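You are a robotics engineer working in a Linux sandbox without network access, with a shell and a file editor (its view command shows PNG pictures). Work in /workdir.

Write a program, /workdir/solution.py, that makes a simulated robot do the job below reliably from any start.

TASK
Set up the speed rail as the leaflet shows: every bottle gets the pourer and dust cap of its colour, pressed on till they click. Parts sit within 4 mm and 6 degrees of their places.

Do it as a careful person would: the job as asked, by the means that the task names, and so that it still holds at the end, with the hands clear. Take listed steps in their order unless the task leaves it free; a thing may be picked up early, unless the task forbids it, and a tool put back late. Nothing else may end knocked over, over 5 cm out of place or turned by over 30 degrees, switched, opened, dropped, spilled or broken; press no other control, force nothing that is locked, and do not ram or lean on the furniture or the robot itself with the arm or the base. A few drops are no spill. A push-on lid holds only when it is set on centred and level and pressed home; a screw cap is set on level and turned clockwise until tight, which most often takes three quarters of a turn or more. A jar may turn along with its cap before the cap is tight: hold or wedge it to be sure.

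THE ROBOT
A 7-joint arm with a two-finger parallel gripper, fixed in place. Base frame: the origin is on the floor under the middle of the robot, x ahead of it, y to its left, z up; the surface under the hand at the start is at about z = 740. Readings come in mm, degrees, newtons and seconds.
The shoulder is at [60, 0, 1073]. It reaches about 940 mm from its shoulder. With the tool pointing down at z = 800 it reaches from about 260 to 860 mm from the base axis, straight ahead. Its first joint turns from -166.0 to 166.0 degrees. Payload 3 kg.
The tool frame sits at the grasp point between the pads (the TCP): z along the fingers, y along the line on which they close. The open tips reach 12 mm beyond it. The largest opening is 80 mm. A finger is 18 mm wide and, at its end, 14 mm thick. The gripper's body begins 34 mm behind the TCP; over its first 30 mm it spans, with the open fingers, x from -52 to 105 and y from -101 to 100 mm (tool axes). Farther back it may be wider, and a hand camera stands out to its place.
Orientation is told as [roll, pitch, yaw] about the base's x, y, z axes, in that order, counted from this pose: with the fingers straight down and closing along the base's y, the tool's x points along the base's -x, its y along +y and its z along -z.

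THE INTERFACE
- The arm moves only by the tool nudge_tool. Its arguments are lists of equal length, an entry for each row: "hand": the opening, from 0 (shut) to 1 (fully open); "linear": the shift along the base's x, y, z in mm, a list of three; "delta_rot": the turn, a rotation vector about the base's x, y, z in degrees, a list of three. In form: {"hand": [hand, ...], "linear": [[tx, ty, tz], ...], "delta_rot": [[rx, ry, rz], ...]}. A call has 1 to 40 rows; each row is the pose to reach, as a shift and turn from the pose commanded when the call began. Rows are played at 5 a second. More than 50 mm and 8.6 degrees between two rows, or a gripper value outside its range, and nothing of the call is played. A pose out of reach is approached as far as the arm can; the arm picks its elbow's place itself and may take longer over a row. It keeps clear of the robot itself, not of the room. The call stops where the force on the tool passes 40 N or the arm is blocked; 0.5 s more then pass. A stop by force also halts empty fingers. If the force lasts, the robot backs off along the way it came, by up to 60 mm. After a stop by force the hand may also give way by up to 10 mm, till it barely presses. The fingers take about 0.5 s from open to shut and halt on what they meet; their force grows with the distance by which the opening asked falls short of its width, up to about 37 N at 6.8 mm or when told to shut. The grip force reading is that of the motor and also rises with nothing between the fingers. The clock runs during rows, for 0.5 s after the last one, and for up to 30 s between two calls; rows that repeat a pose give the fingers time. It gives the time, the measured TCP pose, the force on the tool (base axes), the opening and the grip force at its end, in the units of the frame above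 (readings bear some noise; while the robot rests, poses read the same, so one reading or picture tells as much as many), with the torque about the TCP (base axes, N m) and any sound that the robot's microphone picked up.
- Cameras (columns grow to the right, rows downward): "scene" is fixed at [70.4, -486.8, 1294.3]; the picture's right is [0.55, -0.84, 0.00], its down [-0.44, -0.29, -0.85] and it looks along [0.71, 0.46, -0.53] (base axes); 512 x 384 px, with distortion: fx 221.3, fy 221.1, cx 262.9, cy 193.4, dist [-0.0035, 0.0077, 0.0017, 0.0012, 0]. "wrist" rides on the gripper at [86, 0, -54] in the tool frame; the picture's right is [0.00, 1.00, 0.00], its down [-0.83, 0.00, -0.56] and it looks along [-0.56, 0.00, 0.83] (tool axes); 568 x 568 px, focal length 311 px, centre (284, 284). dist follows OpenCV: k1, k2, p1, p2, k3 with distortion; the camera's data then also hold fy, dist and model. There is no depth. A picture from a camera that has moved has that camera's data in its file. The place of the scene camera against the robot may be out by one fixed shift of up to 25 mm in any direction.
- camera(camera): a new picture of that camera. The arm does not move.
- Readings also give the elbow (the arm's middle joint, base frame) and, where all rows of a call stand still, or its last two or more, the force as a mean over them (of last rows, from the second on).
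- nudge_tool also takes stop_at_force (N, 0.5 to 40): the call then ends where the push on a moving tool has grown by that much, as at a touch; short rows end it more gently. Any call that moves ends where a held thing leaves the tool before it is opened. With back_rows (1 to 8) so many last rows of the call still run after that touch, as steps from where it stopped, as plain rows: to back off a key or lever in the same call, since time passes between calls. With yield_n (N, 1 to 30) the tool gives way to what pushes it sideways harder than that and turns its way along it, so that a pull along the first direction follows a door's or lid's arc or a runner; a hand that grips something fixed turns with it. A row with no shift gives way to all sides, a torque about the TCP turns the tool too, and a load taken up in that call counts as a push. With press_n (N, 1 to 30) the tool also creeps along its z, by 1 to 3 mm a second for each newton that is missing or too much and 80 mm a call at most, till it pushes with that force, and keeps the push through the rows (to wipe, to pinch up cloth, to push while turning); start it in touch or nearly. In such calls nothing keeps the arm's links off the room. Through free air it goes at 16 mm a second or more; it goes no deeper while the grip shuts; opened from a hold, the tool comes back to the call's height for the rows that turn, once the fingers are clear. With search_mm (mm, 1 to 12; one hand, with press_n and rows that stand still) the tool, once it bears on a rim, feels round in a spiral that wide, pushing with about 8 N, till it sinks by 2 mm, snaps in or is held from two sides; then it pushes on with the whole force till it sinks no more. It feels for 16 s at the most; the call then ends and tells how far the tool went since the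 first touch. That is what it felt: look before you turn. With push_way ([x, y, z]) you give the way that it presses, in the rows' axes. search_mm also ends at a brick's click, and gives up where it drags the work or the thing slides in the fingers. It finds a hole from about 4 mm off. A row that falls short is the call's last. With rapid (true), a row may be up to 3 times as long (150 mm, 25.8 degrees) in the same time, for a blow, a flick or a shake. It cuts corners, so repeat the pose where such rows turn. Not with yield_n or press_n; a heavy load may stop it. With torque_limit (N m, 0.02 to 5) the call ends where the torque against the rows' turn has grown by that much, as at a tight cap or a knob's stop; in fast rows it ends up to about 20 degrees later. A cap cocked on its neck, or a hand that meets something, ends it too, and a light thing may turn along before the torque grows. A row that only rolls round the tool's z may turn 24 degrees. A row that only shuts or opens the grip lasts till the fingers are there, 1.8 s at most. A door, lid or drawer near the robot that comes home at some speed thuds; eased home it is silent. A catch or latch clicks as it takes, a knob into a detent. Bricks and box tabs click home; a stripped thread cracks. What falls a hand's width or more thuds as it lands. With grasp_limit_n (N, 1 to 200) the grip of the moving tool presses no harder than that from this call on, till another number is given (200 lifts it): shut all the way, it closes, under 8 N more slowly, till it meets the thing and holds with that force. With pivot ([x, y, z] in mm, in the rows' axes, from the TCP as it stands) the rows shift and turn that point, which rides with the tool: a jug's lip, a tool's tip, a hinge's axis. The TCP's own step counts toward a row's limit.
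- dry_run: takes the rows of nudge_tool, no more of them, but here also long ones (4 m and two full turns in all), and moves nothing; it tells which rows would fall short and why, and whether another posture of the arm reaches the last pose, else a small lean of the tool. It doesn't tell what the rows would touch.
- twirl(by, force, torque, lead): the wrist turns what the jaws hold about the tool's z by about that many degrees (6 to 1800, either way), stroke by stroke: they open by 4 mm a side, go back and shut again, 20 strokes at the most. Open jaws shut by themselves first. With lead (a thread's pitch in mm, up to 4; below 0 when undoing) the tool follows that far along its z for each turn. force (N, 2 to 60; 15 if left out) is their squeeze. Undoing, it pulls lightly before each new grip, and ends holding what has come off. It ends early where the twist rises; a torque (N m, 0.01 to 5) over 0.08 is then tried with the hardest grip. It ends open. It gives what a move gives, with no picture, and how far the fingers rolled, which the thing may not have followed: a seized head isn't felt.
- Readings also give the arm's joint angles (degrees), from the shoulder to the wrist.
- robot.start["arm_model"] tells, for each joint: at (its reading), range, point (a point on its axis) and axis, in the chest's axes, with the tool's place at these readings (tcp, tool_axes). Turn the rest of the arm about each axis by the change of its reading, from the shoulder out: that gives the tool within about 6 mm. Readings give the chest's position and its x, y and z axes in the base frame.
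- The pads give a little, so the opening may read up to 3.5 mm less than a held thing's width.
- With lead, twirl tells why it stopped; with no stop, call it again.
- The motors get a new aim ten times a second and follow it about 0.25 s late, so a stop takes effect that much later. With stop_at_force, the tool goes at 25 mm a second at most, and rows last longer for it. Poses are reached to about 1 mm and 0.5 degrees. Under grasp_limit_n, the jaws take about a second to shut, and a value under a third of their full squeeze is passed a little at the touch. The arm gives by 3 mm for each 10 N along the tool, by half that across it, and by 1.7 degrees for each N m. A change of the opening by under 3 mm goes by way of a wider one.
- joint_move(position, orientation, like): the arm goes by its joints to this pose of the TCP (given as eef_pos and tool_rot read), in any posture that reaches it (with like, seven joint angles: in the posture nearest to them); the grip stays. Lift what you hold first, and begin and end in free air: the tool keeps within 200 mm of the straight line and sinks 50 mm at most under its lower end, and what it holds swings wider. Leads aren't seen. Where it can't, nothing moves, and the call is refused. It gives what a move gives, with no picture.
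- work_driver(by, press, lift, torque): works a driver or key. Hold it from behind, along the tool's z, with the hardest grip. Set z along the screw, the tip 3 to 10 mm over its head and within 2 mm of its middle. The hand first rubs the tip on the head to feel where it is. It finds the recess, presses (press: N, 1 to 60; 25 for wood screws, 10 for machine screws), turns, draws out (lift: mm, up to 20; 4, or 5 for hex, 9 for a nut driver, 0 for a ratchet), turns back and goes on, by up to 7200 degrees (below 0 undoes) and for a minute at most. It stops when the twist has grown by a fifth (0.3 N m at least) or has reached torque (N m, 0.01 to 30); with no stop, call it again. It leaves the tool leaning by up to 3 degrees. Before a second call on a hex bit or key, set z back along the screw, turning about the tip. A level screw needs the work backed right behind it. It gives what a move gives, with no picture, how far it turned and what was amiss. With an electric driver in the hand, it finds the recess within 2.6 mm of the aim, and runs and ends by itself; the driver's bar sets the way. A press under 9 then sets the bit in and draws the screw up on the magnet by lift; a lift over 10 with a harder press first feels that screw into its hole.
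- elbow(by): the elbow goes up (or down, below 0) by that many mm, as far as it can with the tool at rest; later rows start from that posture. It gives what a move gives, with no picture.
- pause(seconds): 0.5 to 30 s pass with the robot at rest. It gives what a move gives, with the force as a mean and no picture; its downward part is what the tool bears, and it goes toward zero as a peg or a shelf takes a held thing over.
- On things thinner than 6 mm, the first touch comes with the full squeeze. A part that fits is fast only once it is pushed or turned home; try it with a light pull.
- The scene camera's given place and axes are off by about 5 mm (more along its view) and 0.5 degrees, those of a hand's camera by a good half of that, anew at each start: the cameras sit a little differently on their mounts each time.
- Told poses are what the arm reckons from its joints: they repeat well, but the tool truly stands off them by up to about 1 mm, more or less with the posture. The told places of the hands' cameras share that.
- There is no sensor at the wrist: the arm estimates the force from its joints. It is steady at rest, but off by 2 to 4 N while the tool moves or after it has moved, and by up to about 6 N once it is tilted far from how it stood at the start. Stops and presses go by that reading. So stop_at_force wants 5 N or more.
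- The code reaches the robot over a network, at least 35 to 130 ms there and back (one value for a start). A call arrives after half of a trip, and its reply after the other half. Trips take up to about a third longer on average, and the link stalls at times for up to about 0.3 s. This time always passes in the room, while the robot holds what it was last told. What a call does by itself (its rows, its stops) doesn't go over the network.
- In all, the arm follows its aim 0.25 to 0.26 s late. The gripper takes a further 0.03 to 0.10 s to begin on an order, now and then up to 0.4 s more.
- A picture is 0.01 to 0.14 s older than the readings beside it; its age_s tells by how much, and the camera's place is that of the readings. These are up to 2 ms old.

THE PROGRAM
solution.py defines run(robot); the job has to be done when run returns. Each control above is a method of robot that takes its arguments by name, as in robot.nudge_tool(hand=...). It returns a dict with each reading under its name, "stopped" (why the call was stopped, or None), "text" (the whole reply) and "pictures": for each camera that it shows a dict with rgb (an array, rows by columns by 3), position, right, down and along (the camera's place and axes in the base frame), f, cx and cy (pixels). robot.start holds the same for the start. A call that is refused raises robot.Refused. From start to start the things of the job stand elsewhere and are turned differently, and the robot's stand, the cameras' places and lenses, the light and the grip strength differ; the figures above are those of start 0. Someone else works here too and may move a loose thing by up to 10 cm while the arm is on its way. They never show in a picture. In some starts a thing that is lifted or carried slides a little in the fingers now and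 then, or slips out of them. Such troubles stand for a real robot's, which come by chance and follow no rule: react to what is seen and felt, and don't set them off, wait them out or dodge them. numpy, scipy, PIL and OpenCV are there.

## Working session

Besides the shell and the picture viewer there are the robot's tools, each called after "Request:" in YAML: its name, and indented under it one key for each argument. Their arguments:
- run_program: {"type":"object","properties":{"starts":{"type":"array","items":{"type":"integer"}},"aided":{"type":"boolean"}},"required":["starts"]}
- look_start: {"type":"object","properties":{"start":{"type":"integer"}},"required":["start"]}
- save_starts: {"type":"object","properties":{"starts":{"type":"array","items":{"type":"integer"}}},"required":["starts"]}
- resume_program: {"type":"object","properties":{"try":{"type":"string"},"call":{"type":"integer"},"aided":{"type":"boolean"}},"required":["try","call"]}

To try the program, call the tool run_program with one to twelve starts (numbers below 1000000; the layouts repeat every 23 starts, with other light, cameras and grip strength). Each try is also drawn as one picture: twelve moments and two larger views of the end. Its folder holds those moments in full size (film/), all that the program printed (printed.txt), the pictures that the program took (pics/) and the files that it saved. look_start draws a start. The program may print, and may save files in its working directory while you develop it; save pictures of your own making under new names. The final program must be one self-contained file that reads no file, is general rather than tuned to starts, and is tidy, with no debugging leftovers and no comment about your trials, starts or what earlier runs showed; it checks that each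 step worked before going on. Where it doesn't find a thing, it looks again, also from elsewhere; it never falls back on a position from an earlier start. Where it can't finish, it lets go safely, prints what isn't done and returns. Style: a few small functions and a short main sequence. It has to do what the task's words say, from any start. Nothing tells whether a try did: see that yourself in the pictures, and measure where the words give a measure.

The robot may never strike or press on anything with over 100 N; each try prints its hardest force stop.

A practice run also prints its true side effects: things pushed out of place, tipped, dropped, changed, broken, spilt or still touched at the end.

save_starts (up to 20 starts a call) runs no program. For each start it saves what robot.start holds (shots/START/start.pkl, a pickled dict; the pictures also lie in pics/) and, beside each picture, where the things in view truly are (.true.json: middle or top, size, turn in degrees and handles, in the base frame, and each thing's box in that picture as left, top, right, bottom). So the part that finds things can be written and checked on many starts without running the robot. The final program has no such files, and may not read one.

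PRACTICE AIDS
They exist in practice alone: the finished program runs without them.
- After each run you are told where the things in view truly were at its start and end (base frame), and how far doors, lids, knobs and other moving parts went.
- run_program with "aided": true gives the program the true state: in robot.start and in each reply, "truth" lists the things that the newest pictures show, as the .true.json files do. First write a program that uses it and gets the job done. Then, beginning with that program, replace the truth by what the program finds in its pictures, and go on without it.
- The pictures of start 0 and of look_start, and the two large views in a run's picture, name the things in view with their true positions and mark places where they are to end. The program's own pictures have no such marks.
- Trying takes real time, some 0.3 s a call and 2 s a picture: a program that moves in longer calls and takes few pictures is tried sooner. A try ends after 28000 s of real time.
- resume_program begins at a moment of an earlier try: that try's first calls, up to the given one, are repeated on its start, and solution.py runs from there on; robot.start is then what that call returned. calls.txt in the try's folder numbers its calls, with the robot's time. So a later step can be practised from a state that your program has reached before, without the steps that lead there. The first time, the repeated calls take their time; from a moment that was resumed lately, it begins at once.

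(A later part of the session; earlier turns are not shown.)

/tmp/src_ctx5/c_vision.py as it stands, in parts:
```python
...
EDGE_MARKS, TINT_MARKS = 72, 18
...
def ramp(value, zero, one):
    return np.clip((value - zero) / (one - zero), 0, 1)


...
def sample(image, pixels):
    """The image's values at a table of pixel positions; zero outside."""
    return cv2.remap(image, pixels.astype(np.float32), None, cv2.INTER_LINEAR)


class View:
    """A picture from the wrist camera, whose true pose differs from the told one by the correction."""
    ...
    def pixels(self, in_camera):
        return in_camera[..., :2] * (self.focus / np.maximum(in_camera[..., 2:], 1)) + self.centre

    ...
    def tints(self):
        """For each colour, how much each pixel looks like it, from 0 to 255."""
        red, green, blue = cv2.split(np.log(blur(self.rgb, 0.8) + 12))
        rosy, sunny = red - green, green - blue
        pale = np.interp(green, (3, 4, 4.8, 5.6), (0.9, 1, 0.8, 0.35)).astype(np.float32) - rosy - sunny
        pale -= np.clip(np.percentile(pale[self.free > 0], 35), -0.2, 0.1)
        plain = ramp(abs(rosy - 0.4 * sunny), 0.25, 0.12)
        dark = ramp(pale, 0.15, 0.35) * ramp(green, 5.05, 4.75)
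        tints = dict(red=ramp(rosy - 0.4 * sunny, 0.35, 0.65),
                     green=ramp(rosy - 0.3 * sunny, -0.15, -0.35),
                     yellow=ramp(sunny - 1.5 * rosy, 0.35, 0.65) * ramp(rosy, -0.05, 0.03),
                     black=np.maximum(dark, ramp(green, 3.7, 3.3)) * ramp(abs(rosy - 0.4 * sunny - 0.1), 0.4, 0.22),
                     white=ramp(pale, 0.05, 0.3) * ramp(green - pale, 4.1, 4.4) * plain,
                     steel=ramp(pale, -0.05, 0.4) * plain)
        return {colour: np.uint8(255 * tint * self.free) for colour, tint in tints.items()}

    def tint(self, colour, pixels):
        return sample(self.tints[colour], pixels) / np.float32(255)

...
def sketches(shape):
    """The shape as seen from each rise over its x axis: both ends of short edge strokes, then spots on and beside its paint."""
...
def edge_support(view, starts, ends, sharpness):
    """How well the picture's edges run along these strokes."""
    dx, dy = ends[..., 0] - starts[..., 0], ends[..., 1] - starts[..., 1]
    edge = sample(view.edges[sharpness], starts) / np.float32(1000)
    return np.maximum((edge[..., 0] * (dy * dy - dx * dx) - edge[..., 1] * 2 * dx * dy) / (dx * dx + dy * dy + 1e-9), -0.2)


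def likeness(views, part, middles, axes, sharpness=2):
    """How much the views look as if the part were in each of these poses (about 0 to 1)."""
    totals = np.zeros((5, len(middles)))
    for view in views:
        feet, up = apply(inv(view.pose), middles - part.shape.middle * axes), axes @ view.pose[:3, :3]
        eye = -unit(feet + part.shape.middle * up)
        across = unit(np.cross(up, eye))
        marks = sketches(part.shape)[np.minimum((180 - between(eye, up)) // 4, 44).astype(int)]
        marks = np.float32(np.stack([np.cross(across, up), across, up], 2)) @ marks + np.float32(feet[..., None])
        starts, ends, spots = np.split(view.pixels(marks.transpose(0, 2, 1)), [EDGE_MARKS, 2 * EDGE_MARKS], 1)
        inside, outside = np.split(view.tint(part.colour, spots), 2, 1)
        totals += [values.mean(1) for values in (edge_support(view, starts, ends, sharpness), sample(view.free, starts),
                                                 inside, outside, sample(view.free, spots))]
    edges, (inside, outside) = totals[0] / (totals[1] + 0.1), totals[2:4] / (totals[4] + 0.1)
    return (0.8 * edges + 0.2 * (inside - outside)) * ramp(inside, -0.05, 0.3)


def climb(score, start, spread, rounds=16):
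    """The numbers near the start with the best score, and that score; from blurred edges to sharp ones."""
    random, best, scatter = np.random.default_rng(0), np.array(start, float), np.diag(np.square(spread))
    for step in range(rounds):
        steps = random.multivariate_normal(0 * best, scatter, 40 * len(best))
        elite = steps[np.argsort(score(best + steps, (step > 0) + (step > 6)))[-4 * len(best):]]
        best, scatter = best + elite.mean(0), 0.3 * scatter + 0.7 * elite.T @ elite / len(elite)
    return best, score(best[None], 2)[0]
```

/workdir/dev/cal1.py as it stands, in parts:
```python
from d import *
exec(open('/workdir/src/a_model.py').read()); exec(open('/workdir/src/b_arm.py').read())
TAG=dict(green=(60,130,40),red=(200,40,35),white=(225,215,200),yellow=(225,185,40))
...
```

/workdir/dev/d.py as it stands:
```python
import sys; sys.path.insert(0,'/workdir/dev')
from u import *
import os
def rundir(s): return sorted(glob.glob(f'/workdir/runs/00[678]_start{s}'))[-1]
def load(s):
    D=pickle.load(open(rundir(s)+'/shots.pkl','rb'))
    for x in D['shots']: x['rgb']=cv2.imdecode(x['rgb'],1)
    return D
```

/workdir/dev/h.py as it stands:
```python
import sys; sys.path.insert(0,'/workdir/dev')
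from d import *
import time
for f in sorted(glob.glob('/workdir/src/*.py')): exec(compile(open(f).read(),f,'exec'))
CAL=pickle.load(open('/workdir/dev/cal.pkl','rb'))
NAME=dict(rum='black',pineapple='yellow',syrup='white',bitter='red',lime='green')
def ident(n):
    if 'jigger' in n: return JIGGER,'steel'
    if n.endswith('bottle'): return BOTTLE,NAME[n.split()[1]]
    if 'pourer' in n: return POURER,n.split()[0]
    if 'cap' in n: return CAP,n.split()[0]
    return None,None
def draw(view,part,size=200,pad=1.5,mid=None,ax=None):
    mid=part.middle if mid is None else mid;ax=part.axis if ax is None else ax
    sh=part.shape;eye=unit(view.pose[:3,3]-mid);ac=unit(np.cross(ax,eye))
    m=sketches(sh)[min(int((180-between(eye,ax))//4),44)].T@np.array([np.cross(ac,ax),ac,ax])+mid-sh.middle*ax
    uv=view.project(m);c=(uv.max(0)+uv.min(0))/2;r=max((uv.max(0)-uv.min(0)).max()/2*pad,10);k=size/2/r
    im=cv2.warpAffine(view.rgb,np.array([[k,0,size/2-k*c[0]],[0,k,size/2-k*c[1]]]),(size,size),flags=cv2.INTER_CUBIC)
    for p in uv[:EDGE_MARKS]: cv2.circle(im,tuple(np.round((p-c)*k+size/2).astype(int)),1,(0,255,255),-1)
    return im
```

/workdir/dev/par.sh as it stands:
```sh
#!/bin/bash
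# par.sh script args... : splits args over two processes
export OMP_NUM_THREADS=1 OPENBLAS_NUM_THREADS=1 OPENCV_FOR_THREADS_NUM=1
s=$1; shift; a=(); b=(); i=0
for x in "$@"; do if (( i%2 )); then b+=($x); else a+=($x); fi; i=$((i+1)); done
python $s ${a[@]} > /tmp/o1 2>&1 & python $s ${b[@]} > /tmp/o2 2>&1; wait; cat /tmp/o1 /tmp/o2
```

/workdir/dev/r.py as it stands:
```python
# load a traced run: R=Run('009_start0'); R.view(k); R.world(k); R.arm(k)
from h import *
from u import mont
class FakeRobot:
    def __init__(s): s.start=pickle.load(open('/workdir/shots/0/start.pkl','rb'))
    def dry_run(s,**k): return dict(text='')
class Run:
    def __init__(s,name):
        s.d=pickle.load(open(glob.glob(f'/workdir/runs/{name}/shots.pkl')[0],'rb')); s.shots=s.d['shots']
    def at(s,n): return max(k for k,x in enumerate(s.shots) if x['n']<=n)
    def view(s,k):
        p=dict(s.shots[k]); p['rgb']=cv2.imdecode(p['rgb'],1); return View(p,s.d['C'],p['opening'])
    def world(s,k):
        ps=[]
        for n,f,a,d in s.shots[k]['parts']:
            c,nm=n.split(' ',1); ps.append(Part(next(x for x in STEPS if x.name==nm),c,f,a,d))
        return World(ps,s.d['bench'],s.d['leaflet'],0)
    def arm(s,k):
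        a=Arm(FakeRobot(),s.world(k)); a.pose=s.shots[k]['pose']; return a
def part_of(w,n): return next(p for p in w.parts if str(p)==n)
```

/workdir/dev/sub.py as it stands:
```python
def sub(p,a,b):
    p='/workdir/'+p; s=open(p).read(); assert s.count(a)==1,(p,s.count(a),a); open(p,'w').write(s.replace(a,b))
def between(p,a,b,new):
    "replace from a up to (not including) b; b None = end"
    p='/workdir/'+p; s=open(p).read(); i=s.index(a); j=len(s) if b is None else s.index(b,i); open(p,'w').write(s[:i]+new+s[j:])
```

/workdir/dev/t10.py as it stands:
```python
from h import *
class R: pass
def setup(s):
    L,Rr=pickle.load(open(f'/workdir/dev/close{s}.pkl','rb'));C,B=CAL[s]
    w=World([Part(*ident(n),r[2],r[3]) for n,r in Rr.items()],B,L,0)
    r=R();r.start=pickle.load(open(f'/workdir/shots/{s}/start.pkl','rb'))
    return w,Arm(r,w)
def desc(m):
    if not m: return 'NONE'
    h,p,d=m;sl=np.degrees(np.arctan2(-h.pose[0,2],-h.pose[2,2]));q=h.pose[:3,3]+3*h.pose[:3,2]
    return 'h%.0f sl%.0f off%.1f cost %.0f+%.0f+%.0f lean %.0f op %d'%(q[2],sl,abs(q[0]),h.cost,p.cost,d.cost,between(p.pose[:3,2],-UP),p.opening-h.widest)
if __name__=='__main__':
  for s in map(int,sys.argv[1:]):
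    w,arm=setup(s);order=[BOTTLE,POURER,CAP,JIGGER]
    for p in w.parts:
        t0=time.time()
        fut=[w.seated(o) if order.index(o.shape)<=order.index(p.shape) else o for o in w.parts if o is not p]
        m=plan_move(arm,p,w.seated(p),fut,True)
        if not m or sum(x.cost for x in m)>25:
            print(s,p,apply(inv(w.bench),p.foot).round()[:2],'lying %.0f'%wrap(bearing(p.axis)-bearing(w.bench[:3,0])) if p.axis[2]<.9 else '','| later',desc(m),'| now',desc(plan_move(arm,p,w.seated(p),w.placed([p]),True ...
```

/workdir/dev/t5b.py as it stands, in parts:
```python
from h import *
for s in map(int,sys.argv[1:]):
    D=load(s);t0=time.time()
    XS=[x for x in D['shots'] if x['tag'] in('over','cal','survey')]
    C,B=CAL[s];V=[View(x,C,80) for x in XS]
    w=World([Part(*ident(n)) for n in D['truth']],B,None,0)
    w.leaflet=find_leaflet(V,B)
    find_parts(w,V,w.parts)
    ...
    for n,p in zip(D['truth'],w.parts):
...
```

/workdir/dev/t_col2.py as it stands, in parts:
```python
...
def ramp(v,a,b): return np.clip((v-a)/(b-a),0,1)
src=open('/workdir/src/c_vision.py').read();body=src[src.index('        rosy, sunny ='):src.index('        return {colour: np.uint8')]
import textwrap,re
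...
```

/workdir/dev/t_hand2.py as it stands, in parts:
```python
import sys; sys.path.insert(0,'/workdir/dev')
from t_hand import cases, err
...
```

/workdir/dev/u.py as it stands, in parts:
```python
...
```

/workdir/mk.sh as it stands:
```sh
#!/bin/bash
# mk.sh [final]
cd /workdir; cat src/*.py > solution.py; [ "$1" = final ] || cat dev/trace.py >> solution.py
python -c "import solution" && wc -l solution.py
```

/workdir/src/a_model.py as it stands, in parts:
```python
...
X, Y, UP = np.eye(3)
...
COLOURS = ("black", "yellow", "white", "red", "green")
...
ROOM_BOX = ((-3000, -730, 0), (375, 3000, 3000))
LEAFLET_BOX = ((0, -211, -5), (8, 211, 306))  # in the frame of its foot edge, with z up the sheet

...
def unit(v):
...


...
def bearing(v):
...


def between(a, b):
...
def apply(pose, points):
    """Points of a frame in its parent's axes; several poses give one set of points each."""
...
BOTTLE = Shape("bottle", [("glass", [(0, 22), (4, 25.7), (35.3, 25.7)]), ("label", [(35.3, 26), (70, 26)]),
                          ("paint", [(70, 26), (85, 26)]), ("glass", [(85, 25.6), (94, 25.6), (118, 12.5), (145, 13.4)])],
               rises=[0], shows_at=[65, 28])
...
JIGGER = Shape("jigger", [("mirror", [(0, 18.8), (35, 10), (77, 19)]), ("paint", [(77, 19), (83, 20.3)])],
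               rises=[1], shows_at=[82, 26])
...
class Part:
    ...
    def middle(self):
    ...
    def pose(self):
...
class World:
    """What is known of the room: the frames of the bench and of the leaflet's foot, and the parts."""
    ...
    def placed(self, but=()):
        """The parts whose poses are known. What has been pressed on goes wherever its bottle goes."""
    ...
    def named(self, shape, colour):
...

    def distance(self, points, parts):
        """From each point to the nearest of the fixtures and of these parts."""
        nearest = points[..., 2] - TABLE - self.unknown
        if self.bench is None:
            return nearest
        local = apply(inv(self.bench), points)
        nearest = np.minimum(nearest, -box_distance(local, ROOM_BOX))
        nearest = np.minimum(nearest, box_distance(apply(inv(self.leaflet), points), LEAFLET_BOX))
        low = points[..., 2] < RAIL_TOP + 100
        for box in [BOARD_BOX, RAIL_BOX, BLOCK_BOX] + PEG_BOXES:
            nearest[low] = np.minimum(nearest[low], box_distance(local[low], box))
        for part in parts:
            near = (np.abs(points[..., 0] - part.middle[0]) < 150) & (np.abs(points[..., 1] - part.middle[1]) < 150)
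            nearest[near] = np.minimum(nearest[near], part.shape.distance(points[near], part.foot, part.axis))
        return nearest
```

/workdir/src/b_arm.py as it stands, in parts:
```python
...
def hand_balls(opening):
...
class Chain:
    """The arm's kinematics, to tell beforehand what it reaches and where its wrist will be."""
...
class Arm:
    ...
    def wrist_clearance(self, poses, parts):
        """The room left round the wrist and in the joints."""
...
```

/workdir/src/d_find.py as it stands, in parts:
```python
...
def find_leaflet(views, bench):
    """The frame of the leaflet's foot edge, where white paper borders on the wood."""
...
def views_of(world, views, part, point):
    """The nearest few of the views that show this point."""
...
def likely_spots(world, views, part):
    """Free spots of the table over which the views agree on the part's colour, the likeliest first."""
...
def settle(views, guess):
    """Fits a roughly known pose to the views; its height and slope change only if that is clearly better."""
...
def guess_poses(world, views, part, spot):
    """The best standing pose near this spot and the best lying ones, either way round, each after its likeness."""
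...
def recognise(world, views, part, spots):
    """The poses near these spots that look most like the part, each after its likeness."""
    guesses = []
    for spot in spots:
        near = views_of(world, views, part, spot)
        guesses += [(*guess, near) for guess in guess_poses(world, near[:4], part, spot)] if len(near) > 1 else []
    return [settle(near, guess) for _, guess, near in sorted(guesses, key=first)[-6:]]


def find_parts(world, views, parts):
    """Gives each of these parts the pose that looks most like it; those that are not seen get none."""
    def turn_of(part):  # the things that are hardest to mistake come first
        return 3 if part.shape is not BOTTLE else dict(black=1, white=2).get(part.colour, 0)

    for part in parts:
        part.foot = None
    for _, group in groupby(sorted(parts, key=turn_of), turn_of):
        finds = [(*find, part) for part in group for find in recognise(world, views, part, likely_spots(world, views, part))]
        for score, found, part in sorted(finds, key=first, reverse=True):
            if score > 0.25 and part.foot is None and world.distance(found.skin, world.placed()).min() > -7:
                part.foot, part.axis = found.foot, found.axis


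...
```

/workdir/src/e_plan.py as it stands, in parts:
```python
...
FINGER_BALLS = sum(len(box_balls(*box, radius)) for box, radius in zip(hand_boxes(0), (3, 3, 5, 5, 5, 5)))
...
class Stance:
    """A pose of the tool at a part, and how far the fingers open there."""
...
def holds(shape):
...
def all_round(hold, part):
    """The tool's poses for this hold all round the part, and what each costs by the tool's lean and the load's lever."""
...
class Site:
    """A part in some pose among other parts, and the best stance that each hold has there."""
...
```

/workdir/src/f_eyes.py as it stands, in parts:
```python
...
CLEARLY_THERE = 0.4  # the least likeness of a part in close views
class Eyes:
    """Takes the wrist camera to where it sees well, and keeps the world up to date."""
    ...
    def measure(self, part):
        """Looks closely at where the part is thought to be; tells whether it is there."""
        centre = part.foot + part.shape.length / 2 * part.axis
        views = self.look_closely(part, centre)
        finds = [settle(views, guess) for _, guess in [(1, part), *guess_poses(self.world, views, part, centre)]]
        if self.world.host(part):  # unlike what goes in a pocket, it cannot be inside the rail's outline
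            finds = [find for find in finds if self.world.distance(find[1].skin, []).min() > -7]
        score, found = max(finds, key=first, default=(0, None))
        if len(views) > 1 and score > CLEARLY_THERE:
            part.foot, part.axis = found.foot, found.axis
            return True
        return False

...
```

View /tmp/a.png

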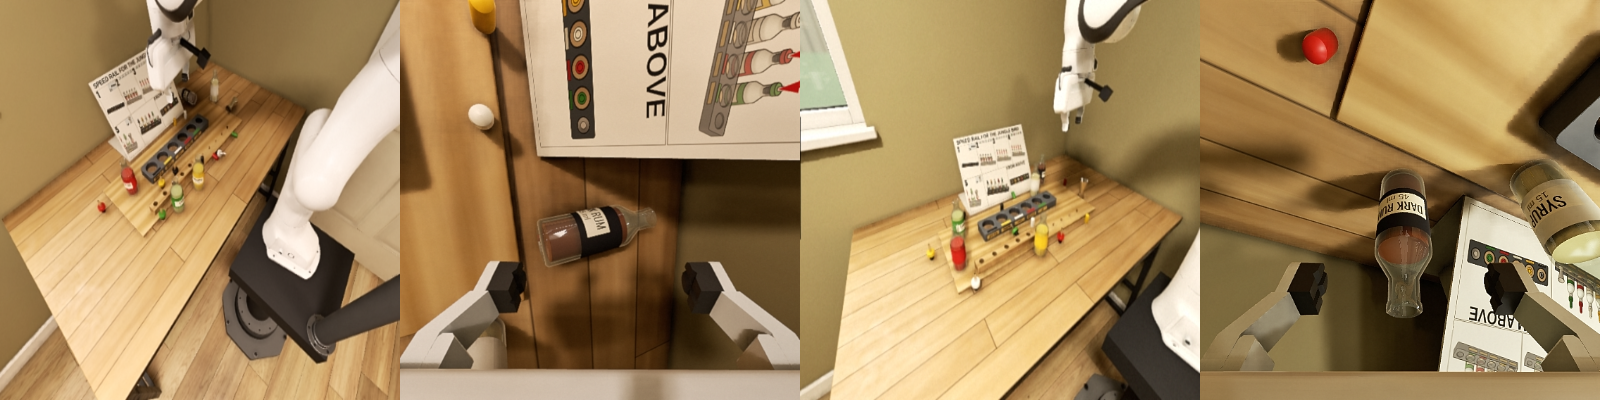

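```bash
cd /workdir && cat > /tmp/ed4.py <<'EOF'
import sys; sys.path.insert(0,'/workdir/dev')
from sub import *
sub('src/a_model.py','LEAFLET_BOX = ((0, -211, -5), (8, 211, 306))  # in the frame of its foot edge, with z up the sheet','LEAFLET_BOX = ((0, -211, -5), (150, 211, 306))  # with its stand, in the frame of its foot edge, with z up the sheet')
sub('src/c_vision.py','green=ramp(rosy - 0.3 * sunny, -0.15, -0.35),','green=ramp(rosy - 0.3 * sunny, -0.15, -0.35) * ramp(rosy, 0.04, -0.06),')
between('src/c_vision.py','def likeness(','def climb(','''def mark_pixels(view, shape, middles, axes):
    """Where the view shows the shape's sketch in each of these poses: starts, ends, spots on and spots beside the paint."""
    feet, up = apply(inv(view.pose), middles - shape.middle * axes), axes @ view.pose[:3, :3]
    eye = -unit(feet + shape.middle * up)
    across = unit(np.cross(up, eye))
    marks = sketches(shape)[np.minimum((180 - between(eye, up)) // 4, 44).astype(int)]
    marks = np.float32(np.stack([np.cross(across, up), across, up], 2)) @ marks + np.float32(feet[..., None])
    return np.split(view.pixels(marks.transpose(0, 2, 1)), np.cumsum([EDGE_MARKS, EDGE_MARKS, TINT_MARKS]), 1)


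def likeness(views, part, middles, axes, sharpness=2):
    """How much the views look as if the part were in each of these poses (about 0 to 1)."""
    totals = np.zeros((5, len(middles)))
    for view in views:
        starts, ends, *spots = mark_pixels(view, part.shape, middles, axes)
        inside, outside = (view.tint(part.colour, pixels) for pixels in spots)
        totals += [values.mean(1) for values in (edge_support(view, starts, ends, sharpness), sample(view.free, starts),
                                                 inside, outside, sample(view.free, np.hstack(spots)))]
    edges, (inside, outside) = totals[0] / (totals[1] + 0.1), totals[2:4] / (totals[4] + 0.1)
    return (0.8 * edges + 0.2 * (inside - outside)) * ramp(inside, -0.05, 0.3)


def has_its_colour(views, part):
    """Whether the paint of a part that has been found is of the colour that was looked for."""
    shades = []
    for view in views:
        _, _, on_paint, _ = mark_pixels(view, part.shape, part.middle[None], part.axis[None])
        red, green, blue = np.log(sample(view.rgb, on_paint)[sample(view.free, on_paint) > 0.9] + 12.0).T
        shades += zip(red - green, green - blue, 2 * green - np.log(np.median(view.rgb[view.free > 0, 1]) + 12))
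    if not shades:
        return False
    rosy, sunny, light = np.median(shades, 0)
    rules = dict(steel=part.shape is JIGGER, red=rosy > 0.7, green=rosy < -0.08, yellow=sunny > 0.58, white=light > 4.05, black=True)
    return part.colour == next(colour for colour, holds_true in rules.items() if holds_true)


''')
sub('src/d_find.py','''    return [settle(near, guess) for _, guess, near in sorted(guesses, key=first)[-6:]]
''','''    finds = [(*settle(near, guess), near) for _, guess, near in sorted(guesses, key=first)[-6:]]
    return [(score, found) for score, found, near in finds if has_its_colour(near, found)]
''')
sub('src/d_find.py','''and world.distance(found.skin, world.placed()).min() > -7:''','''and world.has_room(found, world.placed()):''')
sub('src/a_model.py','''    def distance(self, points, parts):''','''    def has_room(self, part, others):
        """Whether the part could be where it is without being inside a fixture or one of the others."""
        return self.distance(np.vstack([part.skin, part.middle]), others).min() > -7

    def distance(self, points, parts):''')
sub('src/f_eyes.py','if self.world.distance(find[1].skin, []).min() > -7]','if self.world.has_room(find[1], [])]')
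sub('src/f_eyes.py','if len(views) > 1 and score > CLEARLY_THERE:','if len(views) > 1 and score > CLEARLY_THERE and has_its_colour(views, found):')
EOF
python /tmp/ed4.py && ./mk.sh && cd dev && ./par.sh t5b.py $(seq 0 22) | grep -v "\[\]"
```

```text
1633 solution.py
8 28s ['small pineapple bottle tilt 90 err 5.7 0']
10 30s ['small bitter bottle tilt 0 err 45.5 82']
17 30s ['small bitter bottle tilt 90 err 7.7 0']
```

```bash
cd /workdir/dev && cat > x.py <<'EOF'
from h import *
s,name=10,'small bitter bottle'
D=load(s)
XS=[x for x in D['shots'] if x['tag'] in('over','cal','survey')]
C,B=CAL[s];V=[View(x,C,80) for x in XS]
w=World([Part(*ident(n)) for n in D['truth']],B,None,0)
w.leaflet=find_leaflet(V,B);print((inv(B)@w.leaflet)[:3,3])
p=w.named(*ident(name))
print(s,[apply(inv(B),t['centre']).round().tolist() for x in XS for t in x['truth'] if t['name']==name][::6])
spots=likely_spots(w,V,p);print(np.round([apply(inv(w.bench),s) for s in spots]).tolist(),[len(views_of(w,V,p,s)) for s in spots])
for sc,f in recognise(w,V,p,spots): print('%.2f'%sc,apply(inv(w.bench),f.foot+f.axis*f.shape.length/2).round(1),between(f.axis,UP).round(),w.distance(f.skin,w.placed()).min().round(1))
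has_its_colour=lambda *a:True
print()
for sc,f in recognise(w,V,p,spots): print('%.2f'%sc,apply(inv(w.bench),f.foot+f.axis*f.shape.length/2).round(1),between(f.axis,UP).round(),w.distance(f.skin,w.placed()).min().round(1))
EOF
python x.py
```

```text
[145.41  56.15 740.  ]
10 [[-55.0, 282.0, 822.0], [-55.0, 282.0, 822.0], [-55.0, 282.0, 822.0], [-55.0, 282.0, 822.0], [-55.0, 282.0, 822.0]]
[[-56.0, 282.0, 778.0], [97.0, 174.0, 778.0], [-68.0, -141.0, 778.0], [88.0, -345.0, 815.0], [106.0, -363.0, 778.0], [-98.0, 36.0, 778.0], [-212.0, -153.0, 768.0], [-236.0, -24.0, 768.0]] [5, 5, 5, 5, 5, 5, 5, 5]
0.25 [-62.  270.3 778.6] 82.0 -5.6
0.24 [-77.7 275.5 776. ] 90.0 -17.6

0.25 [-62.  270.3 778.6] 82.0 -5.6
0.24 [-77.7 275.5 776. ] 90.0 -17.6
```

```bash
cd /workdir/dev && cat > t_col4.py <<'EOF'
import pickle,numpy as np,collections
R=[r for s in range(23) for r in pickle.load(open(f'/tmp/col{s}.pkl','rb'))]
G=collections.defaultdict(list)
N=('red','green','yellow','white','black')
for r in R:
    red,green,blue=r['L'].T;rosy,sunny,light=red-green,green-blue,2*green-r['med'][1]
    G[r['s'],r['shape'],r['colour'],r['kind']]+=list(np.argmax([rosy>.6,rosy<-.08,sunny>.58,light>4.05,light<99],0))
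print('cols',N,'own min/5%, others 95%/max')
for kind in('close','far'):
 for sh in ('bottle','pourer','dust cap'):
  for i,c in enumerate(N):
    K=[k for k in G if k[1:]==(sh,c,kind)]
    A=np.array([np.bincount(G[k],minlength=5)/len(G[k]) for k in K])
    print('%-5s %-9s %-7s'%(kind,sh,c),'  '.join(('[%.2f %.2f]'%(A[:,j].min(),np.percentile(A[:,j],5))) if j==i else ' %.2f %.2f '%(np.percentile(A[:,j],95),A[:,j].max()) for j in range(5)))
EOF
python t_col4.py
```

```text
cols ('red', 'green', 'yellow', 'white', 'black') own min/5%, others 95%/max
close bottle    red     [0.65 0.65]   0.00 0.00    0.00 0.00    0.24 0.24    0.22 0.30 
close bottle    green    0.00 0.00   [0.57 0.58]   0.04 0.06    0.37 0.37    0.11 0.13 
close bottle    yellow   0.00 0.00    0.00 0.00   [0.69 0.69]   0.31 0.31    0.02 0.04 
close bottle    white    0.00 0.00    0.00 0.00    0.00 0.00   [0.83 0.89]   0.11 0.17 
close bottle    black    0.00 0.00    0.00 0.00    0.00 0.00    0.24 0.24   [0.76 0.76]
close pourer    red     [0.91 0.94]   0.00 0.00    0.00 0.00    0.06 0.09    0.00 0.00 
close pourer    green    0.00 0.00   [0.98 0.98]   0.00 0.02    0.00 0.02    0.00 0.00 
close pourer    yellow   0.00 0.00    0.00 0.00   [0.91 0.93]   0.07 0.09    0.00 0.00 
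close pourer    white    0.00 0.00    0.00 0.00    0.00 0.06   [0.91 0.91]   0.07 0.09 
close pourer    black    0.00 0.00    0.00 0.00    0.00 0.06    0.18 0.20   [0.80 0.82]
close dust cap  red     [0.93 0.96]   0.00 0.00    0.00 0.00    0.04 0.07    0.00 0.00 
close dust cap  green    0.00 0.00   [0.94 0.94]   0.02 0.06    0.00 0.00    0.05 0.06 
close dust cap  yellow   0.00 0.02    0.00 0.00   [0.98 1.00]   0.00 0.00    0.00 0.00 
close dust cap  white    0.00 0.00    0.00 0.00    0.00 0.02   [0.74 0.74]   0.26 0.26 
close dust cap  black    0.00 0.00    0.00 0.00    0.02 0.13    0.00 0.13   [0.87 0.87]
far   bottle    red     [0.58 0.64]   0.00 0.00    0.00 0.15    0.22 0.25    0.20 0.20 
far   bottle    green    0.00 0.07   [0.38 0.58]   0.09 0.11    0.30 0.34    0.18 0.32 
far   bottle    yellow   0.00 0.00    0.00 0.00   [0.64 0.67]   0.31 0.33    0.08 0.11 
far   bottle    white    0.00 0.00    0.00 0.00    0.00 0.00   [0.93 0.94]   0.06 0.07 
far   bottle    black    0.00 0.00    0.00 0.00    0.00 0.00    0.21 0.43   [0.57 0.79]
far   pourer    red     [0.78 0.87]   0.00 0.00    0.02 0.20    0.10 0.12    0.00 0.01 
far   pourer    green    0.00 0.00   [0.81 0.94]   0.00 0.04    0.02 0.19    0.00 0.00 
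far   pourer    yellow   0.18 0.38    0.00 0.00   [0.57 0.74]   0.08 0.11    0.00 0.00 
far   pourer    white    0.00 0.20    0.00 0.00    0.00 0.00   [0.80 0.88]   0.04 0.13 
far   pourer    black    0.00 0.00    0.00 0.00    0.04 0.14    0.21 0.24   [0.61 0.79]
far   dust cap  red     [0.60 0.61]   0.00 0.00    0.00 0.00    0.31 0.40    0.25 0.34 
far   dust cap  green    0.00 0.00   [0.78 0.80]   0.06 0.16    0.10 0.20    0.00 0.10 
far   dust cap  yellow   0.01 0.03    0.00 0.00   [0.97 0.99]   0.00 0.00    0.00 0.00 
far   dust cap  white    0.00 0.00    0.00 0.00    0.00 0.02   [0.78 0.85]   0.15 0.22 
far   dust cap  black    0.00 0.00    0.00 0.00    0.07 0.08    0.04 0.14   [0.86 0.92]
```

```bash
cd /workdir && cat > /tmp/ed5.py <<'EOF'
import sys; sys.path.insert(0,'/workdir/dev')
from sub import *
between('src/c_vision.py','def has_its_colour(','def climb(','''def has_its_colour(views, part):
    """Whether the spots on the paint of a part that has been found vote for the colour that was looked for."""
    votes = []
    for view in views:
        _, _, on_paint, _ = mark_pixels(view, part.shape, part.middle[None], part.axis[None])
        red, green, blue = np.log(sample(view.rgb, on_paint)[sample(view.free, on_paint) > 0.9] + 12.0).T
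        light = 2 * green - np.log(np.median(view.rgb[view.free > 0, 1]) + 12)
        rules = dict(red=red - green > 0.6, green=red - green < -0.08, yellow=green - blue > 0.58, white=light > 4.05)
        votes += list(np.select(list(rules.values()), list(rules), "black"))
    return part.shape is JIGGER or votes.count(part.colour) > 0.8 * max(map(votes.count, COLOURS))


''')
EOF
python /tmp/ed5.py; cd dev; sed -i 's/^has_its_colour=lambda/import h; h.has_its_colour=lambda/' x.py; cat >> x.py <<'EOF'
near=views_of(w,V,p,spots[0])
for sc,f in guess_poses(w,near[:4],p,spots[0]): print('guess %.2f'%sc,apply(inv(w.bench),f.foot).round(1),between(f.axis,UP).round(), settle(near,f)[0])
ims=[draw(v,guess_poses(w,near[:4],p,spots[0])[0][1],240) for v in near];cv2.imwrite('/tmp/a.png',np.hstack(ims)[...,::-1])
EOF
python x.py
```

```text
[145.41  56.15 740.  ]
10 [[-55.0, 282.0, 822.0], [-55.0, 282.0, 822.0], [-55.0, 282.0, 822.0], [-55.0, 282.0, 822.0], [-55.0, 282.0, 822.0]]
[[-56.0, 282.0, 778.0], [97.0, 174.0, 778.0], [-68.0, -141.0, 778.0], [88.0, -345.0, 815.0], [106.0, -363.0, 778.0], [-98.0, 36.0, 778.0], [-212.0, -153.0, 768.0], [-236.0, -24.0, 768.0]] [5, 5, 5, 5, 5, 5, 5, 5]
0.15 [ 93.1 184.9 822.5] 0.0 0.0
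0.21 [105.3 185.  773.5] 91.0 -2.1
0.23 [105.3 167.9 762.8] 87.0 -16.1
0.25 [-62.  270.3 778.6] 82.0 -5.6
0.24 [-77.7 275.5 776. ] 90.0 -17.6
0.64 [-55.  281.7 822.5] 0.0 0.0

0.15 [ 93.1 184.9 822.5] 0.0 0.0
0.21 [105.3 185.  773.5] 91.0 -2.1
0.23 [105.3 167.9 762.8] 87.0 -16.1
0.25 [-62.  270.3 778.6] 82.0 -5.6
0.24 [-77.7 275.5 776. ] 90.0 -17.6
0.64 [-55.  281.7 822.5] 0.0 0.0
guess 0.83 [-56. 282. 750.] 0.0 0.6376037286904008
guess 0.31 [-149.2  257.1  776. ] 90.0 0.2378728095195789
guess 0.31 [-13.9 325.7 776. ] 90.0 0.251220617284269
```

```bash
cd /workdir/dev && cat >> x.py <<'EOF'
f=settle(near,guess_poses(w,near[:4],p,spots[0])[0][1])[1]
for view in near:
    _,_,on,_=mark_pixels(view,f.shape,f.middle[None],f.axis[None]);L=np.log(sample(view.rgb,on)[sample(view.free,on)>.9]+12.);print((L[:,0]-L[:,1]).round(1))
EOF
python x.py | tail -6
```

```text
guess 0.31 [-13.9 325.7 776. ] 90.0 0.251220617284269
[0.2 0.2 0.2 0.2 0.3 0.3 0.5 0.6 0.7 0.6 0.6 0.5 0.4 0.3 0.3 0.2 0.2 0.2]
[0.2 0.3 0.2 0.3 0.2 0.3 0.2 0.3 0.7 0.2 0.2 0.2 0.3 0.2 0.3 0.2 0.2]
[1.5 1.4 1.5 1.3 1.5 1.  1.4 0.5 1.  0.8 0.5 1.4 0.9 1.5 1.2 1.5 1.3]
[1.4 0.4 1.3 0.3 1.  0.3 0.5 0.3 0.2 0.7 0.3 0.4 0.9 0.5 1.1 0.5 1.3 0.4]
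[1.8 1.4 1.7 1.3 1.7 1.  1.7 0.6 1.1 0.5 1.2 0.8 1.6 1.1 1.7 1.3 1.7 1.4]
```

View /tmp/a.png

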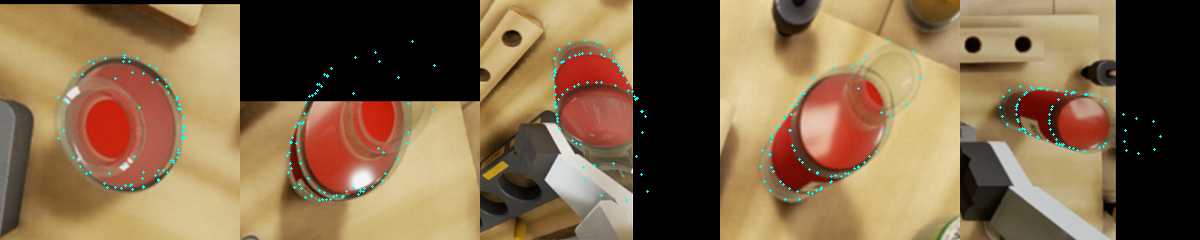

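```bash
cd /workdir && cat > /tmp/ed6.py <<'EOF'
import sys; sys.path.insert(0,'/workdir/dev')
from sub import *
sub('src/c_vision.py','''    votes = []
    for view in views:
''','''    votes = []
    for view in views:
        if part.shape is BOTTLE and between(unit(view.pose[:3, 3] - part.middle), part.axis) < 20:
            continue  # the band round a bottle does not show from above
''')
sub('src/c_vision.py','votes.count(part.colour) > 0.8 * max','votes.count(part.colour) >= 0.8 * max')
EOF
python /tmp/ed6.py && ./mk.sh && cd dev && cat > t_meas.py <<'EOF'
# replay every measure of traced runs with the current code
from r import *
import re
for name in sys.argv[1:]:
    R=Run(name);groups=[list(g) for tag,g in groupby(range(len(R.shots)),lambda k:R.shots[k]['tag']) if tag and tag.startswith('measure')]
    n=0
    for ks in groups:
        ks=ks[:3];w=R.world(ks[0]);p=part_of(w,R.shots[ks[0]]['tag'][8:]);a=R.arm(ks[0]);a.world=w;e=Eyes(a);V=[R.view(k) for k in ks]
        e.look_closely=lambda *x:V
        T=[t for k in ks for t in R.shots[k]['truth'] or [] if ident(t['name'])==(p.shape,p.colour)]
        was=p.foot+p.axis*p.shape.length/2;ok=e.measure(p);n+=1
        err=norm(p.foot+p.axis*p.shape.length/2-T[-1]['centre']) if T else 999
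        if not ok or err>3.5: print(name,R.shots[ks[-1]]['n'],p,ok,'err %.1f'%err,flush=True)
    print(name,n,'measures')
EOF
./par.sh t_meas.py 016_start12 016_start14 016_start16 017_start2 017_start5 017_start8 017_start22 017_start13 017_start19 018_start9 018_start10 018_start11 018_start18 018_start20
```

```text
1633 solution.py
016_start12 19 measures
016_start16 20 measures
017_start5 22 measures
017_start22 702 white dust cap False err 88.5
017_start22 21 measures
017_start19 21 measures
018_start10 581 white pourer False err 197.8
018_start10 39 measures
018_start18 828 red dust cap False err 76.1
018_start18 874 red dust cap False err 206.6
018_start18 27 measures
016_start14 20 measures
017_start2 1099 green dust cap False err 62.2
017_start2 33 measures
017_start8 29 measures
017_start13 527 red bottle False err 117.1
017_start13 609 red bottle False err 119.4
017_start13 697 red bottle False err 127.2
017_start13 38 measures
018_start9 295 green dust cap False err 78.8
018_start9 1281 red dust cap False err 208.0
018_start9 59 measures
018_start11 366 white dust cap False err 95.8
018_start11 741 white pourer False err 195.6
018_start11 33 measures
018_start20 882 red dust cap False err 153.5
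018_start20 903 red dust cap False err 38.6
018_start20 947 red dust cap False err 39.9
018_start20 967 red dust cap False err 39.3
018_start20 34 measures
```

```bash
cd /workdir/dev; cat t11.py; time ./par.sh t11.py $(seq 0 22) > /tmp/plan.txt; cut -c1-230 /tmp/plan.txt | grep -c . ; grep -i "none\|fail\|error" /tmp/plan.txt | head
```

```text
from t10 import *
T=[time.time()]
def attempt(arm,eyes,m):
    w=arm.world;p=m.part;loc=lambda p:'%s%s'%(apply(inv(w.bench),p.foot).round()[:2],'' if p.upright else ' L%.0f'%wrap(bearing(p.axis)-bearing(w.bench[:3,0])))
    if m.cost>SHOW[0]: print('  ',p,loc(p),'->','SEAT' if m.goal.done else loc(m.goal),desc((m.hold,m.pick,m.drop)),'%.0fs'%(time.time()-T[0]),flush=True)
    p.foot,p.axis,p.done=m.goal.foot,m.goal.axis,m.goal.done;p.moves+=1;T[0]=time.time()
SHOW=[60]
import h;h.attempt=attempt
class E:
    def __getattr__(s,k): return lambda *a:None
if __name__=='__main__':
  for s in map(int,sys.argv[1:]):
    w,arm=setup(s);T0=time.time();print(s);set_up_rail(arm,E())
    print('   moves',sum(p.moves for p in w.parts),'%.0fs'%(time.time()-T0),'LEFT',[str(p) for p in w.parts if not p.done])
89
real	5m59.133s
user	9m20.122s
sys	0m0.846s
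```

```bash
cut -c1-150 /tmp/plan.txt | tr -s ' ' | awk '/^[0-9]+$/{printf "\n%s:", $0; next} {printf " |%s", $0}'
```

```text
0: | moves 15 4s LEFT []
2: | black bottle [ 116. -393.] L-87 -> [-320. 60.] h60 sl70 off5.5 cost 56+48+38 lean 30 op 16 6s | white bottle [ 153. -281.] L2 -> [-251. 392.] L109 h40 sl-110 off3.0 cost 64+72+14 lean 29 op 8 12s | white bottle [-251. 392.] L109 -> [-320. 60.] h86 sl-60 off0.0 cost 40+21+36 lean 30 op 16 4s | red dust cap [-253. -124.] L-63 -> SEAT h24 sl-50 off5.5 cost 8+25+27 lean 40 op 16 1s | moves 22 34s LEFT []
4: | yellow dust cap [ 135. -244.] -> [-320. -120.] h24 sl30 off3.0 cost 4+51+11 lean 30 op 8 3s | moves 17 5s LEFT []
6: | black bottle [-181. -324.] L180 -> [-320. -460.] h60 sl70 off0.0 cost 40+11+36 lean 20 op 16 3s | moves 21 36s LEFT []
8: | yellow bottle [ 27. 416.] L87 -> [-392. 419.] L1 h60 sl-100 off0.0 cost 40+26+7 lean 18 op 16 17s | yellow bottle [-392. 419.] L1 -> [-305. -400.] h60 sl70 off0.0 cost 40+11+34 lean 20 op 16 3s | moves 20 31s LEFT []
10: | moves 18 9s LEFT []
12: | moves 18 9s LEFT []
14: | black pourer [142. 246.] -> [-305. 140.] h44 sl-20 off0.0 cost 45+36+10 lean 20 op 16 3s | green dust cap [124. -55.] L-0 -> [-292. -180.] L-0 h20 sl-62 off9.3 cost 93+37+17 lean 12 op 8 8s | moves 19 15s LEFT []
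16: | white bottle [-194. -169.] L-176 -> [-320. 460.] h60 sl70 off0.0 cost 40+11+35 lean 20 op 16 3s | moves 19 12s LEFT []
18: | black bottle [ 15. -395.] L-90 -> [-351. 526.] L-65 h60 sl100 off0.0 cost 40+29+6 lean 18 op 16 16s | black bottle [-351. 526.] L-65 -> [-320. -280.] h60 sl70 off0.0 cost 40+11+34 lean 20 op 16 2s | moves 20 31s LEFT []
20: | green pourer [-101. 186.] L-4 -> SEAT h26 sl-70 off5.5 cost 10+22+35 lean 1 op 16 0s | moves 18 5s LEFT []
22: | moves 15 15s LEFT ['green bottle', 'green pourer', 'green dust cap']
1: | black bottle [ 10. -400.] L-91 -> [-290. -320.] h60 sl70 off0.0 cost 40+38+34 lean 26 op 16 5s | white bottle [-208. -233.] L-177 -> [-320. 120.] h60 sl70 off0.0 cost 40+13+38 lean 21 op 16 5s | moves 22 26s LEFT []
3: | white pourer [-170. -105.] L-168 -> [-305. 340.] h28 sl50 off5.5 cost 8+39+21 lean 24 op 16 6s | black bottle [ 146. -305.] L2 -> [-347. -465.] L4 h22 sl-110 off0.0 cost 65+22+20 lean 19 op 16 14s | black bottle [-347. -465.] L4 -> [-275. -260.] h86 sl-60 off0.0 cost 40+21+35 lean 30 op 16 3s | red dust cap [-296. -25.] L-120 -> SEAT h24 sl-50 off5.5 cost 8+31+26 lean 40 op 16 1s | green dust cap [-171. -263.] L-177 -> SEAT h24 sl70 off5.5 cost 8+21+34 lean 20 op 16 0s | moves 22 36s LEFT []
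5: | black bottle [ 33. -401.] L-86 -> [-320. -140.] h60 sl70 off0.0 cost 40+16+34 lean 20 op 16 4s | green bottle [ 78. 395.] L90 -> [-388. -345.] L20 h22 sl-120 off5.5 cost 82+47+29 lean 30 op 16 9s | green bottle [-388. -345.] L20 -> [-320. -140.] h60 sl70 off0.0 cost 40+26+34 lean 21 op 16 6s | red dust cap [-256. -27.] L-49 -> SEAT h24 sl-50 off5.5 cost 8+25+27 lean 40 op 16 0s | moves 24 46s LEFT []
7: | steel jigger [ 15. -387.] L-91 -> [-287. -160.] L73 h54 sl120 off5.5 cost 11+41+12 lean 34 op 15 6s | moves 19 11s LEFT []
9: | black bottle [ -47. -403.] L-83 -> [-293. -353.] L-112 h60 sl-110 off0.0 cost 40+35+12 lean 24 op 16 18s | black bottle [-293. -353.] L-112 -> [-320. 280.] h60 sl70 off0.0 cost 40+11+39 lean 20 op 16 4s | yellow bottle [-195. -5.] L-178 -> [-320. -420.] h60 sl70 off0.0 cost 40+20+37 lean 22 op 16 3s | moves 21 30s LEFT []
11: | yellow dust cap [ 167. -308.] -> [-320. -240.] h24 sl50 off3.0 cost 4+53+26 lean 50 op 16 3s | moves 22 37s LEFT []
13: | red dust cap [ 148. -315.] L10 -> [-262. -76.] L-14 h18 sl-80 off9.7 cost 106+63+25 lean 45 op 7 5s | black bottle [ 143. -371.] L-0 -> [-327. 252.] L-85 h22 sl-110 off0.0 cost 65+43+34 lean 24 op 16 12s | black bottle [-327. 252.] L-85 -> [-290. -300.] h74 sl60 off0.0 cost 40+28+28 lean 30 op 16 4s | yellow bottle [-191. 286.] L180 -> [-320. 40.] h86 sl-60 off0.0 cost 40+33+36 lean 31 op 16 4s | red bottle [ 97. 412.] L84 -> [-334. 257.] L36 h60 sl-100 off0.0 cost 40+31+9 lean 17 op 16 16s | red bottle [-334. 257.] L36 -> [-320. 40.] h60 sl70 off0.0 cost 40+16+35 lean 20 op 16 4s | red dust cap [-262. -76.] L-14 -> SEAT h24 sl-50 off5.5 cost 8+32+26 lean 40 op 16 0s | moves 26 83s LEFT []
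15: | moves 17 3s LEFT []
17: | red bottle [-300. -390.] L-106 -> [-320. -20.] h60 sl70 off0.0 cost 40+11+36 lean 20 op 16 3s | moves 21 26s LEFT []
19: | black pourer [-164. 38.] L177 -> [-306. -212.] L-88 h23 sl-97 off3.7 cost 93+32+16 lean 10 op 15 10s | black bottle [ -27. -415.] L-91 -> [-320. -440.] h60 sl70 off0.0 cost 40+35+36 lean 25 op 16 3s | steel jigger [ 140. -273.] L-0 -> [-271. 140.] L75 h10 sl-110 off3.0 cost 54+21+12 lean 23 op 15 4s | moves 24 32s LEFT []
21: | white bottle [-192. -51.] L178 -> [-320. 460.] h60 sl70 off0.0 cost 40+20+35 lean 21 op 16 4s | green bottle [-392. 463.] L-3 -> [-320. -80.] h60 sl70 off0.0 cost 40+11+35 lean 20 op 16 4s | moves 22 28s LEFT []
```

```bash
cd /workdir/dev && cat t10.py | head -30; grep -n "green bottle" ../runs/017_start22/log.txt | cut -c1-170 | head; grep -A4 "carry_out green bottle" ../runs/017_start22/log.txt | cut -c1-170 | head -8; cat > x.py <<'EOF'
from t10 import *
import h
w,arm=setup(22);p=w.named(BOTTLE,'green');print(apply(inv(w.bench),p.foot),p.axis,(inv(w.bench)@w.leaflet)[:3,3])
def show():
    S=Site(arm,p,[]);r=[(round(S.stance(x).cost+x.cost),desc((x,S.stance(x),S.stance(x)))) for x in holds(BOTTLE) if S.stance(x).cost<np.inf];print(len(r),sorted(r)[:4])
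show()
h.LEAFLET_BOX=((0,-211,-5),(8,211,306));show()
b=Chain.balls
Chain.balls=lambda s,a:tuple(x[...,:5] if x.ndim==1 else x[:,:5] for x in b(s,a));show()
EOF
python x.py
```

```text
from h import *
class R: pass
def setup(s):
    L,Rr=pickle.load(open(f'/workdir/dev/close{s}.pkl','rb'));C,B=CAL[s]
    w=World([Part(*ident(n),r[2],r[3]) for n,r in Rr.items()],B,L,0)
    r=R();r.start=pickle.load(open(f'/workdir/shots/{s}/start.pkl','rb'))
    return w,Arm(r,w)
def desc(m):
    if not m: return 'NONE'
    h,p,d=m;sl=np.degrees(np.arctan2(-h.pose[0,2],-h.pose[2,2]));q=h.pose[:3,3]+3*h.pose[:3,2]
    return 'h%.0f sl%.0f off%.1f cost %.0f+%.0f+%.0f lean %.0f op %d'%(q[2],sl,abs(q[0]),h.cost,p.cost,d.cost,between(p.pose[:3,2],-UP),p.opening-h.widest)
if __name__=='__main__':
  for s in map(int,sys.argv[1:]):
    w,arm=setup(s);order=[BOTTLE,POURER,CAP,JIGGER]
    for p in w.parts:
        t0=time.time()
        fut=[w.seated(o) if order.index(o.shape)<=order.index(p.shape) else o for o in w.parts if o is not p]
        m=plan_move(arm,p,w.seated(p),fut,True)
        if not m or sum(x.cost for x in m)>25:
            print(s,p,apply(inv(w.bench),p.foot).round()[:2],'lying %.0f'%wrap(bearing(p.axis)-bearing(w.bench[:3,0])) if p.axis[2]<.9 else '','| later',desc(m),'| now',desc(plan_move(arm,p,w.seated(p),w.placed([p]),True)),'%.0fs'%(time.time()-t0),flush=True)
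21: 200   270   40  measure = green bottle True 0.72 [153.9 245.8 767.2] tilt 91.4 ERR [1.1 0.5 0.4] truetilt 91 yaw -93.0
31: 242   326   49  carry_out green bottle -> [-273.7  327.5  766. ] tilt 90.0 h40 sl-110 off5.5 cost 48+59+16 lean 29 op 60
38: 261   361   50   measure = green bottle True 0.69 [153.7 245.7 767.2] tilt 91.4 ERR [0.9 0.4 0.4] truetilt 91 yaw -93.0
45: 289   406   51   measure = green bottle True 0.73 [-273.6  326.8  766.9] tilt 90.8 ERR [-0.2  1.8 -0.1] truetilt 90 yaw 1.0
46: 289   406   52  carry_out green bottle -> SEAT h86 sl-60 off0.0 cost 8+22+35 lean 31 op 68
53: 317   458   53   check_seat = green bottle True 0.66 [   4.9 -112.7  758. ] tilt 0.0 ERR [0.2 0.3 0.5] truetilt 0 yaw -6.0
57: 337   483   53   check_seat = green bottle True 0.64 [   3.8 -112.2  758. ] tilt 0.0 ERR [0.  0.7 0.5] truetilt 0 yaw -93.0
 242   326   49  carry_out green bottle -> [-273.7  327.5  766. ] tilt 90.0 h40 sl-110 off5.5 cost 48+59+16 lean 29 op 60
 246   339   49   confirm = False 0.48 [4.4 0.4 0. ]
 254   353   49    DRY row 14: the arm is stretched; short by 4.0 mm and 5.0 degrees; another [ 29.  47. -26.  81.  28.  41. -14.]
 255   353   49    DRY row 15: the arm is stretched; short by 4.0 mm and 5.0 degrees; another [ 29.  47. -26.  81.  28.  41. -14.]
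 256   353   49    DRY row 14: the arm is stretched; short by 4.0 mm and 5.0 degrees; another [ 29.  47. -26.  81.  28.  41. -14.]
--
 289   406   52  carry_out green bottle -> SEAT h86 sl-60 off0.0 cost 8+22+35 lean 31 op 68
 293   412   52   confirm = True 0.66 [0.4 0.3 0. ]
[153.04 244.09 769.82] [ 1.   -0.02 -0.05] [147.07  -5.8  740.  ]
0 []
0 []
0 []
```

```bash
cd /workdir/dev && cat > x.py <<'EOF'
from t10 import *
from r import Run,part_of
import h
def table(w,arm,p):
    print(apply(inv(w.bench),p.foot),p.axis,(inv(w.bench)@w.leaflet)[:3,3],bearing((inv(w.bench)@w.leaflet)[:3,1])-90)
    out=[]
    for x in holds(p.shape):
        poses,cost=all_round(x,p)
        if not len(poses): continue
        room=lambda b:np.min(w.distance(apply(poses,b[:,:3]),[])-b[:,3],1)
        body=room(hand_balls(0)[FINGER_BALLS:]);fing=room(hand_balls(round(x.widest)+8)[:FINGER_BALLS])
        m=np.minimum(body-3,fing-1.2);ok=m>-3
        if not ok.any(): continue
        wr,j=arm.wrist_clearance(poses[ok],[]);mm=np.minimum(m[ok],np.minimum(wr-5,j-5));k=mm.argmax()
        out.append((round(mm[k],1),desc((x,Stance(0,poses[ok][k],0),Stance(0))).replace('cost',''),'body %.1f fing %.1f wrist %.0f joints %.0f skew %.2f'%(body[ok][k],fing[ok][k],wr[k],j[k],poses[ok][k][2,1])))
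    for o in sorted(out,reverse=True)[:7]: print(*o)
w,arm=setup(22);table(w,arm,w.named(BOTTLE,'green'))
R=Run('017_start22');arm=R.arm(R.at(242));table(arm.world,arm,arm.world.named(BOTTLE,'green'))
ks=[k for k,x in enumerate(R.shots) if 190<x['n']<=200 or 243<x['n']<275]
cv2.imwrite('/tmp/a.png',np.vstack([np.hstack([cv2.resize(R.view(k).rgb,(400,400)) for k in kk]) for kk in (ks[:4],ks[4:8])])[...,::-1])
EOF
python x.py
```

```text
[153.04 244.09 769.82] [ 1.   -0.02 -0.05] [147.07  -5.8  740.  ] -1.9401761109453872
-2.0 h10 sl-90 off5.5  92+0+0 lean 3 op -52 body 11.1 fing -0.8 wrist 48 joints 22 skew 0.00
-2.2 h10 sl-120 off5.5  92+0+0 lean 27 op -52 body 7.7 fing -1.0 wrist 101 joints 30 skew 0.00
-2.3 h10 sl-100 off5.5  92+0+0 lean 7 op -52 body 18.7 fing -1.1 wrist 73 joints 39 skew 0.00
-2.4 h10 sl-110 off5.5  92+0+0 lean 17 op -52 body 13.1 fing -1.2 wrist 95 joints 43 skew 0.00
-9.1 h10 sl-80 off5.5  92+0+0 lean 13 op -52 body 3.2 fing -0.2 wrist -4 joints -1 skew 0.00
-10.1 h10 sl-80 off3.0  84+0+0 lean 13 op -52 body 2.1 fing -1.4 wrist -5 joints -1 skew 0.00
[153.9  245.81 767.2 ] [ 1.   -0.03 -0.02] [146.77  -8.98 740.  ] -2.224795378333795
-0.5 h40 sl100 off3.0  64+0+0 lean 24 op -52 body 2.9 fing 0.7 wrist 90 joints 9 skew 0.38
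-0.5 h40 sl-100 off3.0  64+0+0 lean 24 op -52 body 2.9 fing 0.7 wrist 90 joints 9 skew -0.38
-0.8 h40 sl110 off3.0  64+0+0 lean 29 op -52 body 10.0 fing 0.4 wrist 104 joints 29 skew 0.38
-0.8 h40 sl-110 off3.0  64+0+0 lean 29 op -52 body 10.0 fing 0.4 wrist 104 joints 29 skew -0.38
-1.2 h22 sl110 off0.0  65+0+0 lean 29 op -52 body 17.5 fing 0.0 wrist 113 joints 36 skew 0.38
-1.2 h22 sl100 off0.0  65+0+0 lean 24 op -52 body 17.3 fing -0.0 wrist 99 joints 23 skew 0.38
-1.2 h22 sl-110 off0.0  65+0+0 lean 29 op -52 body 17.5 fing 0.0 wrist 113 joints 36 skew -0.38
```

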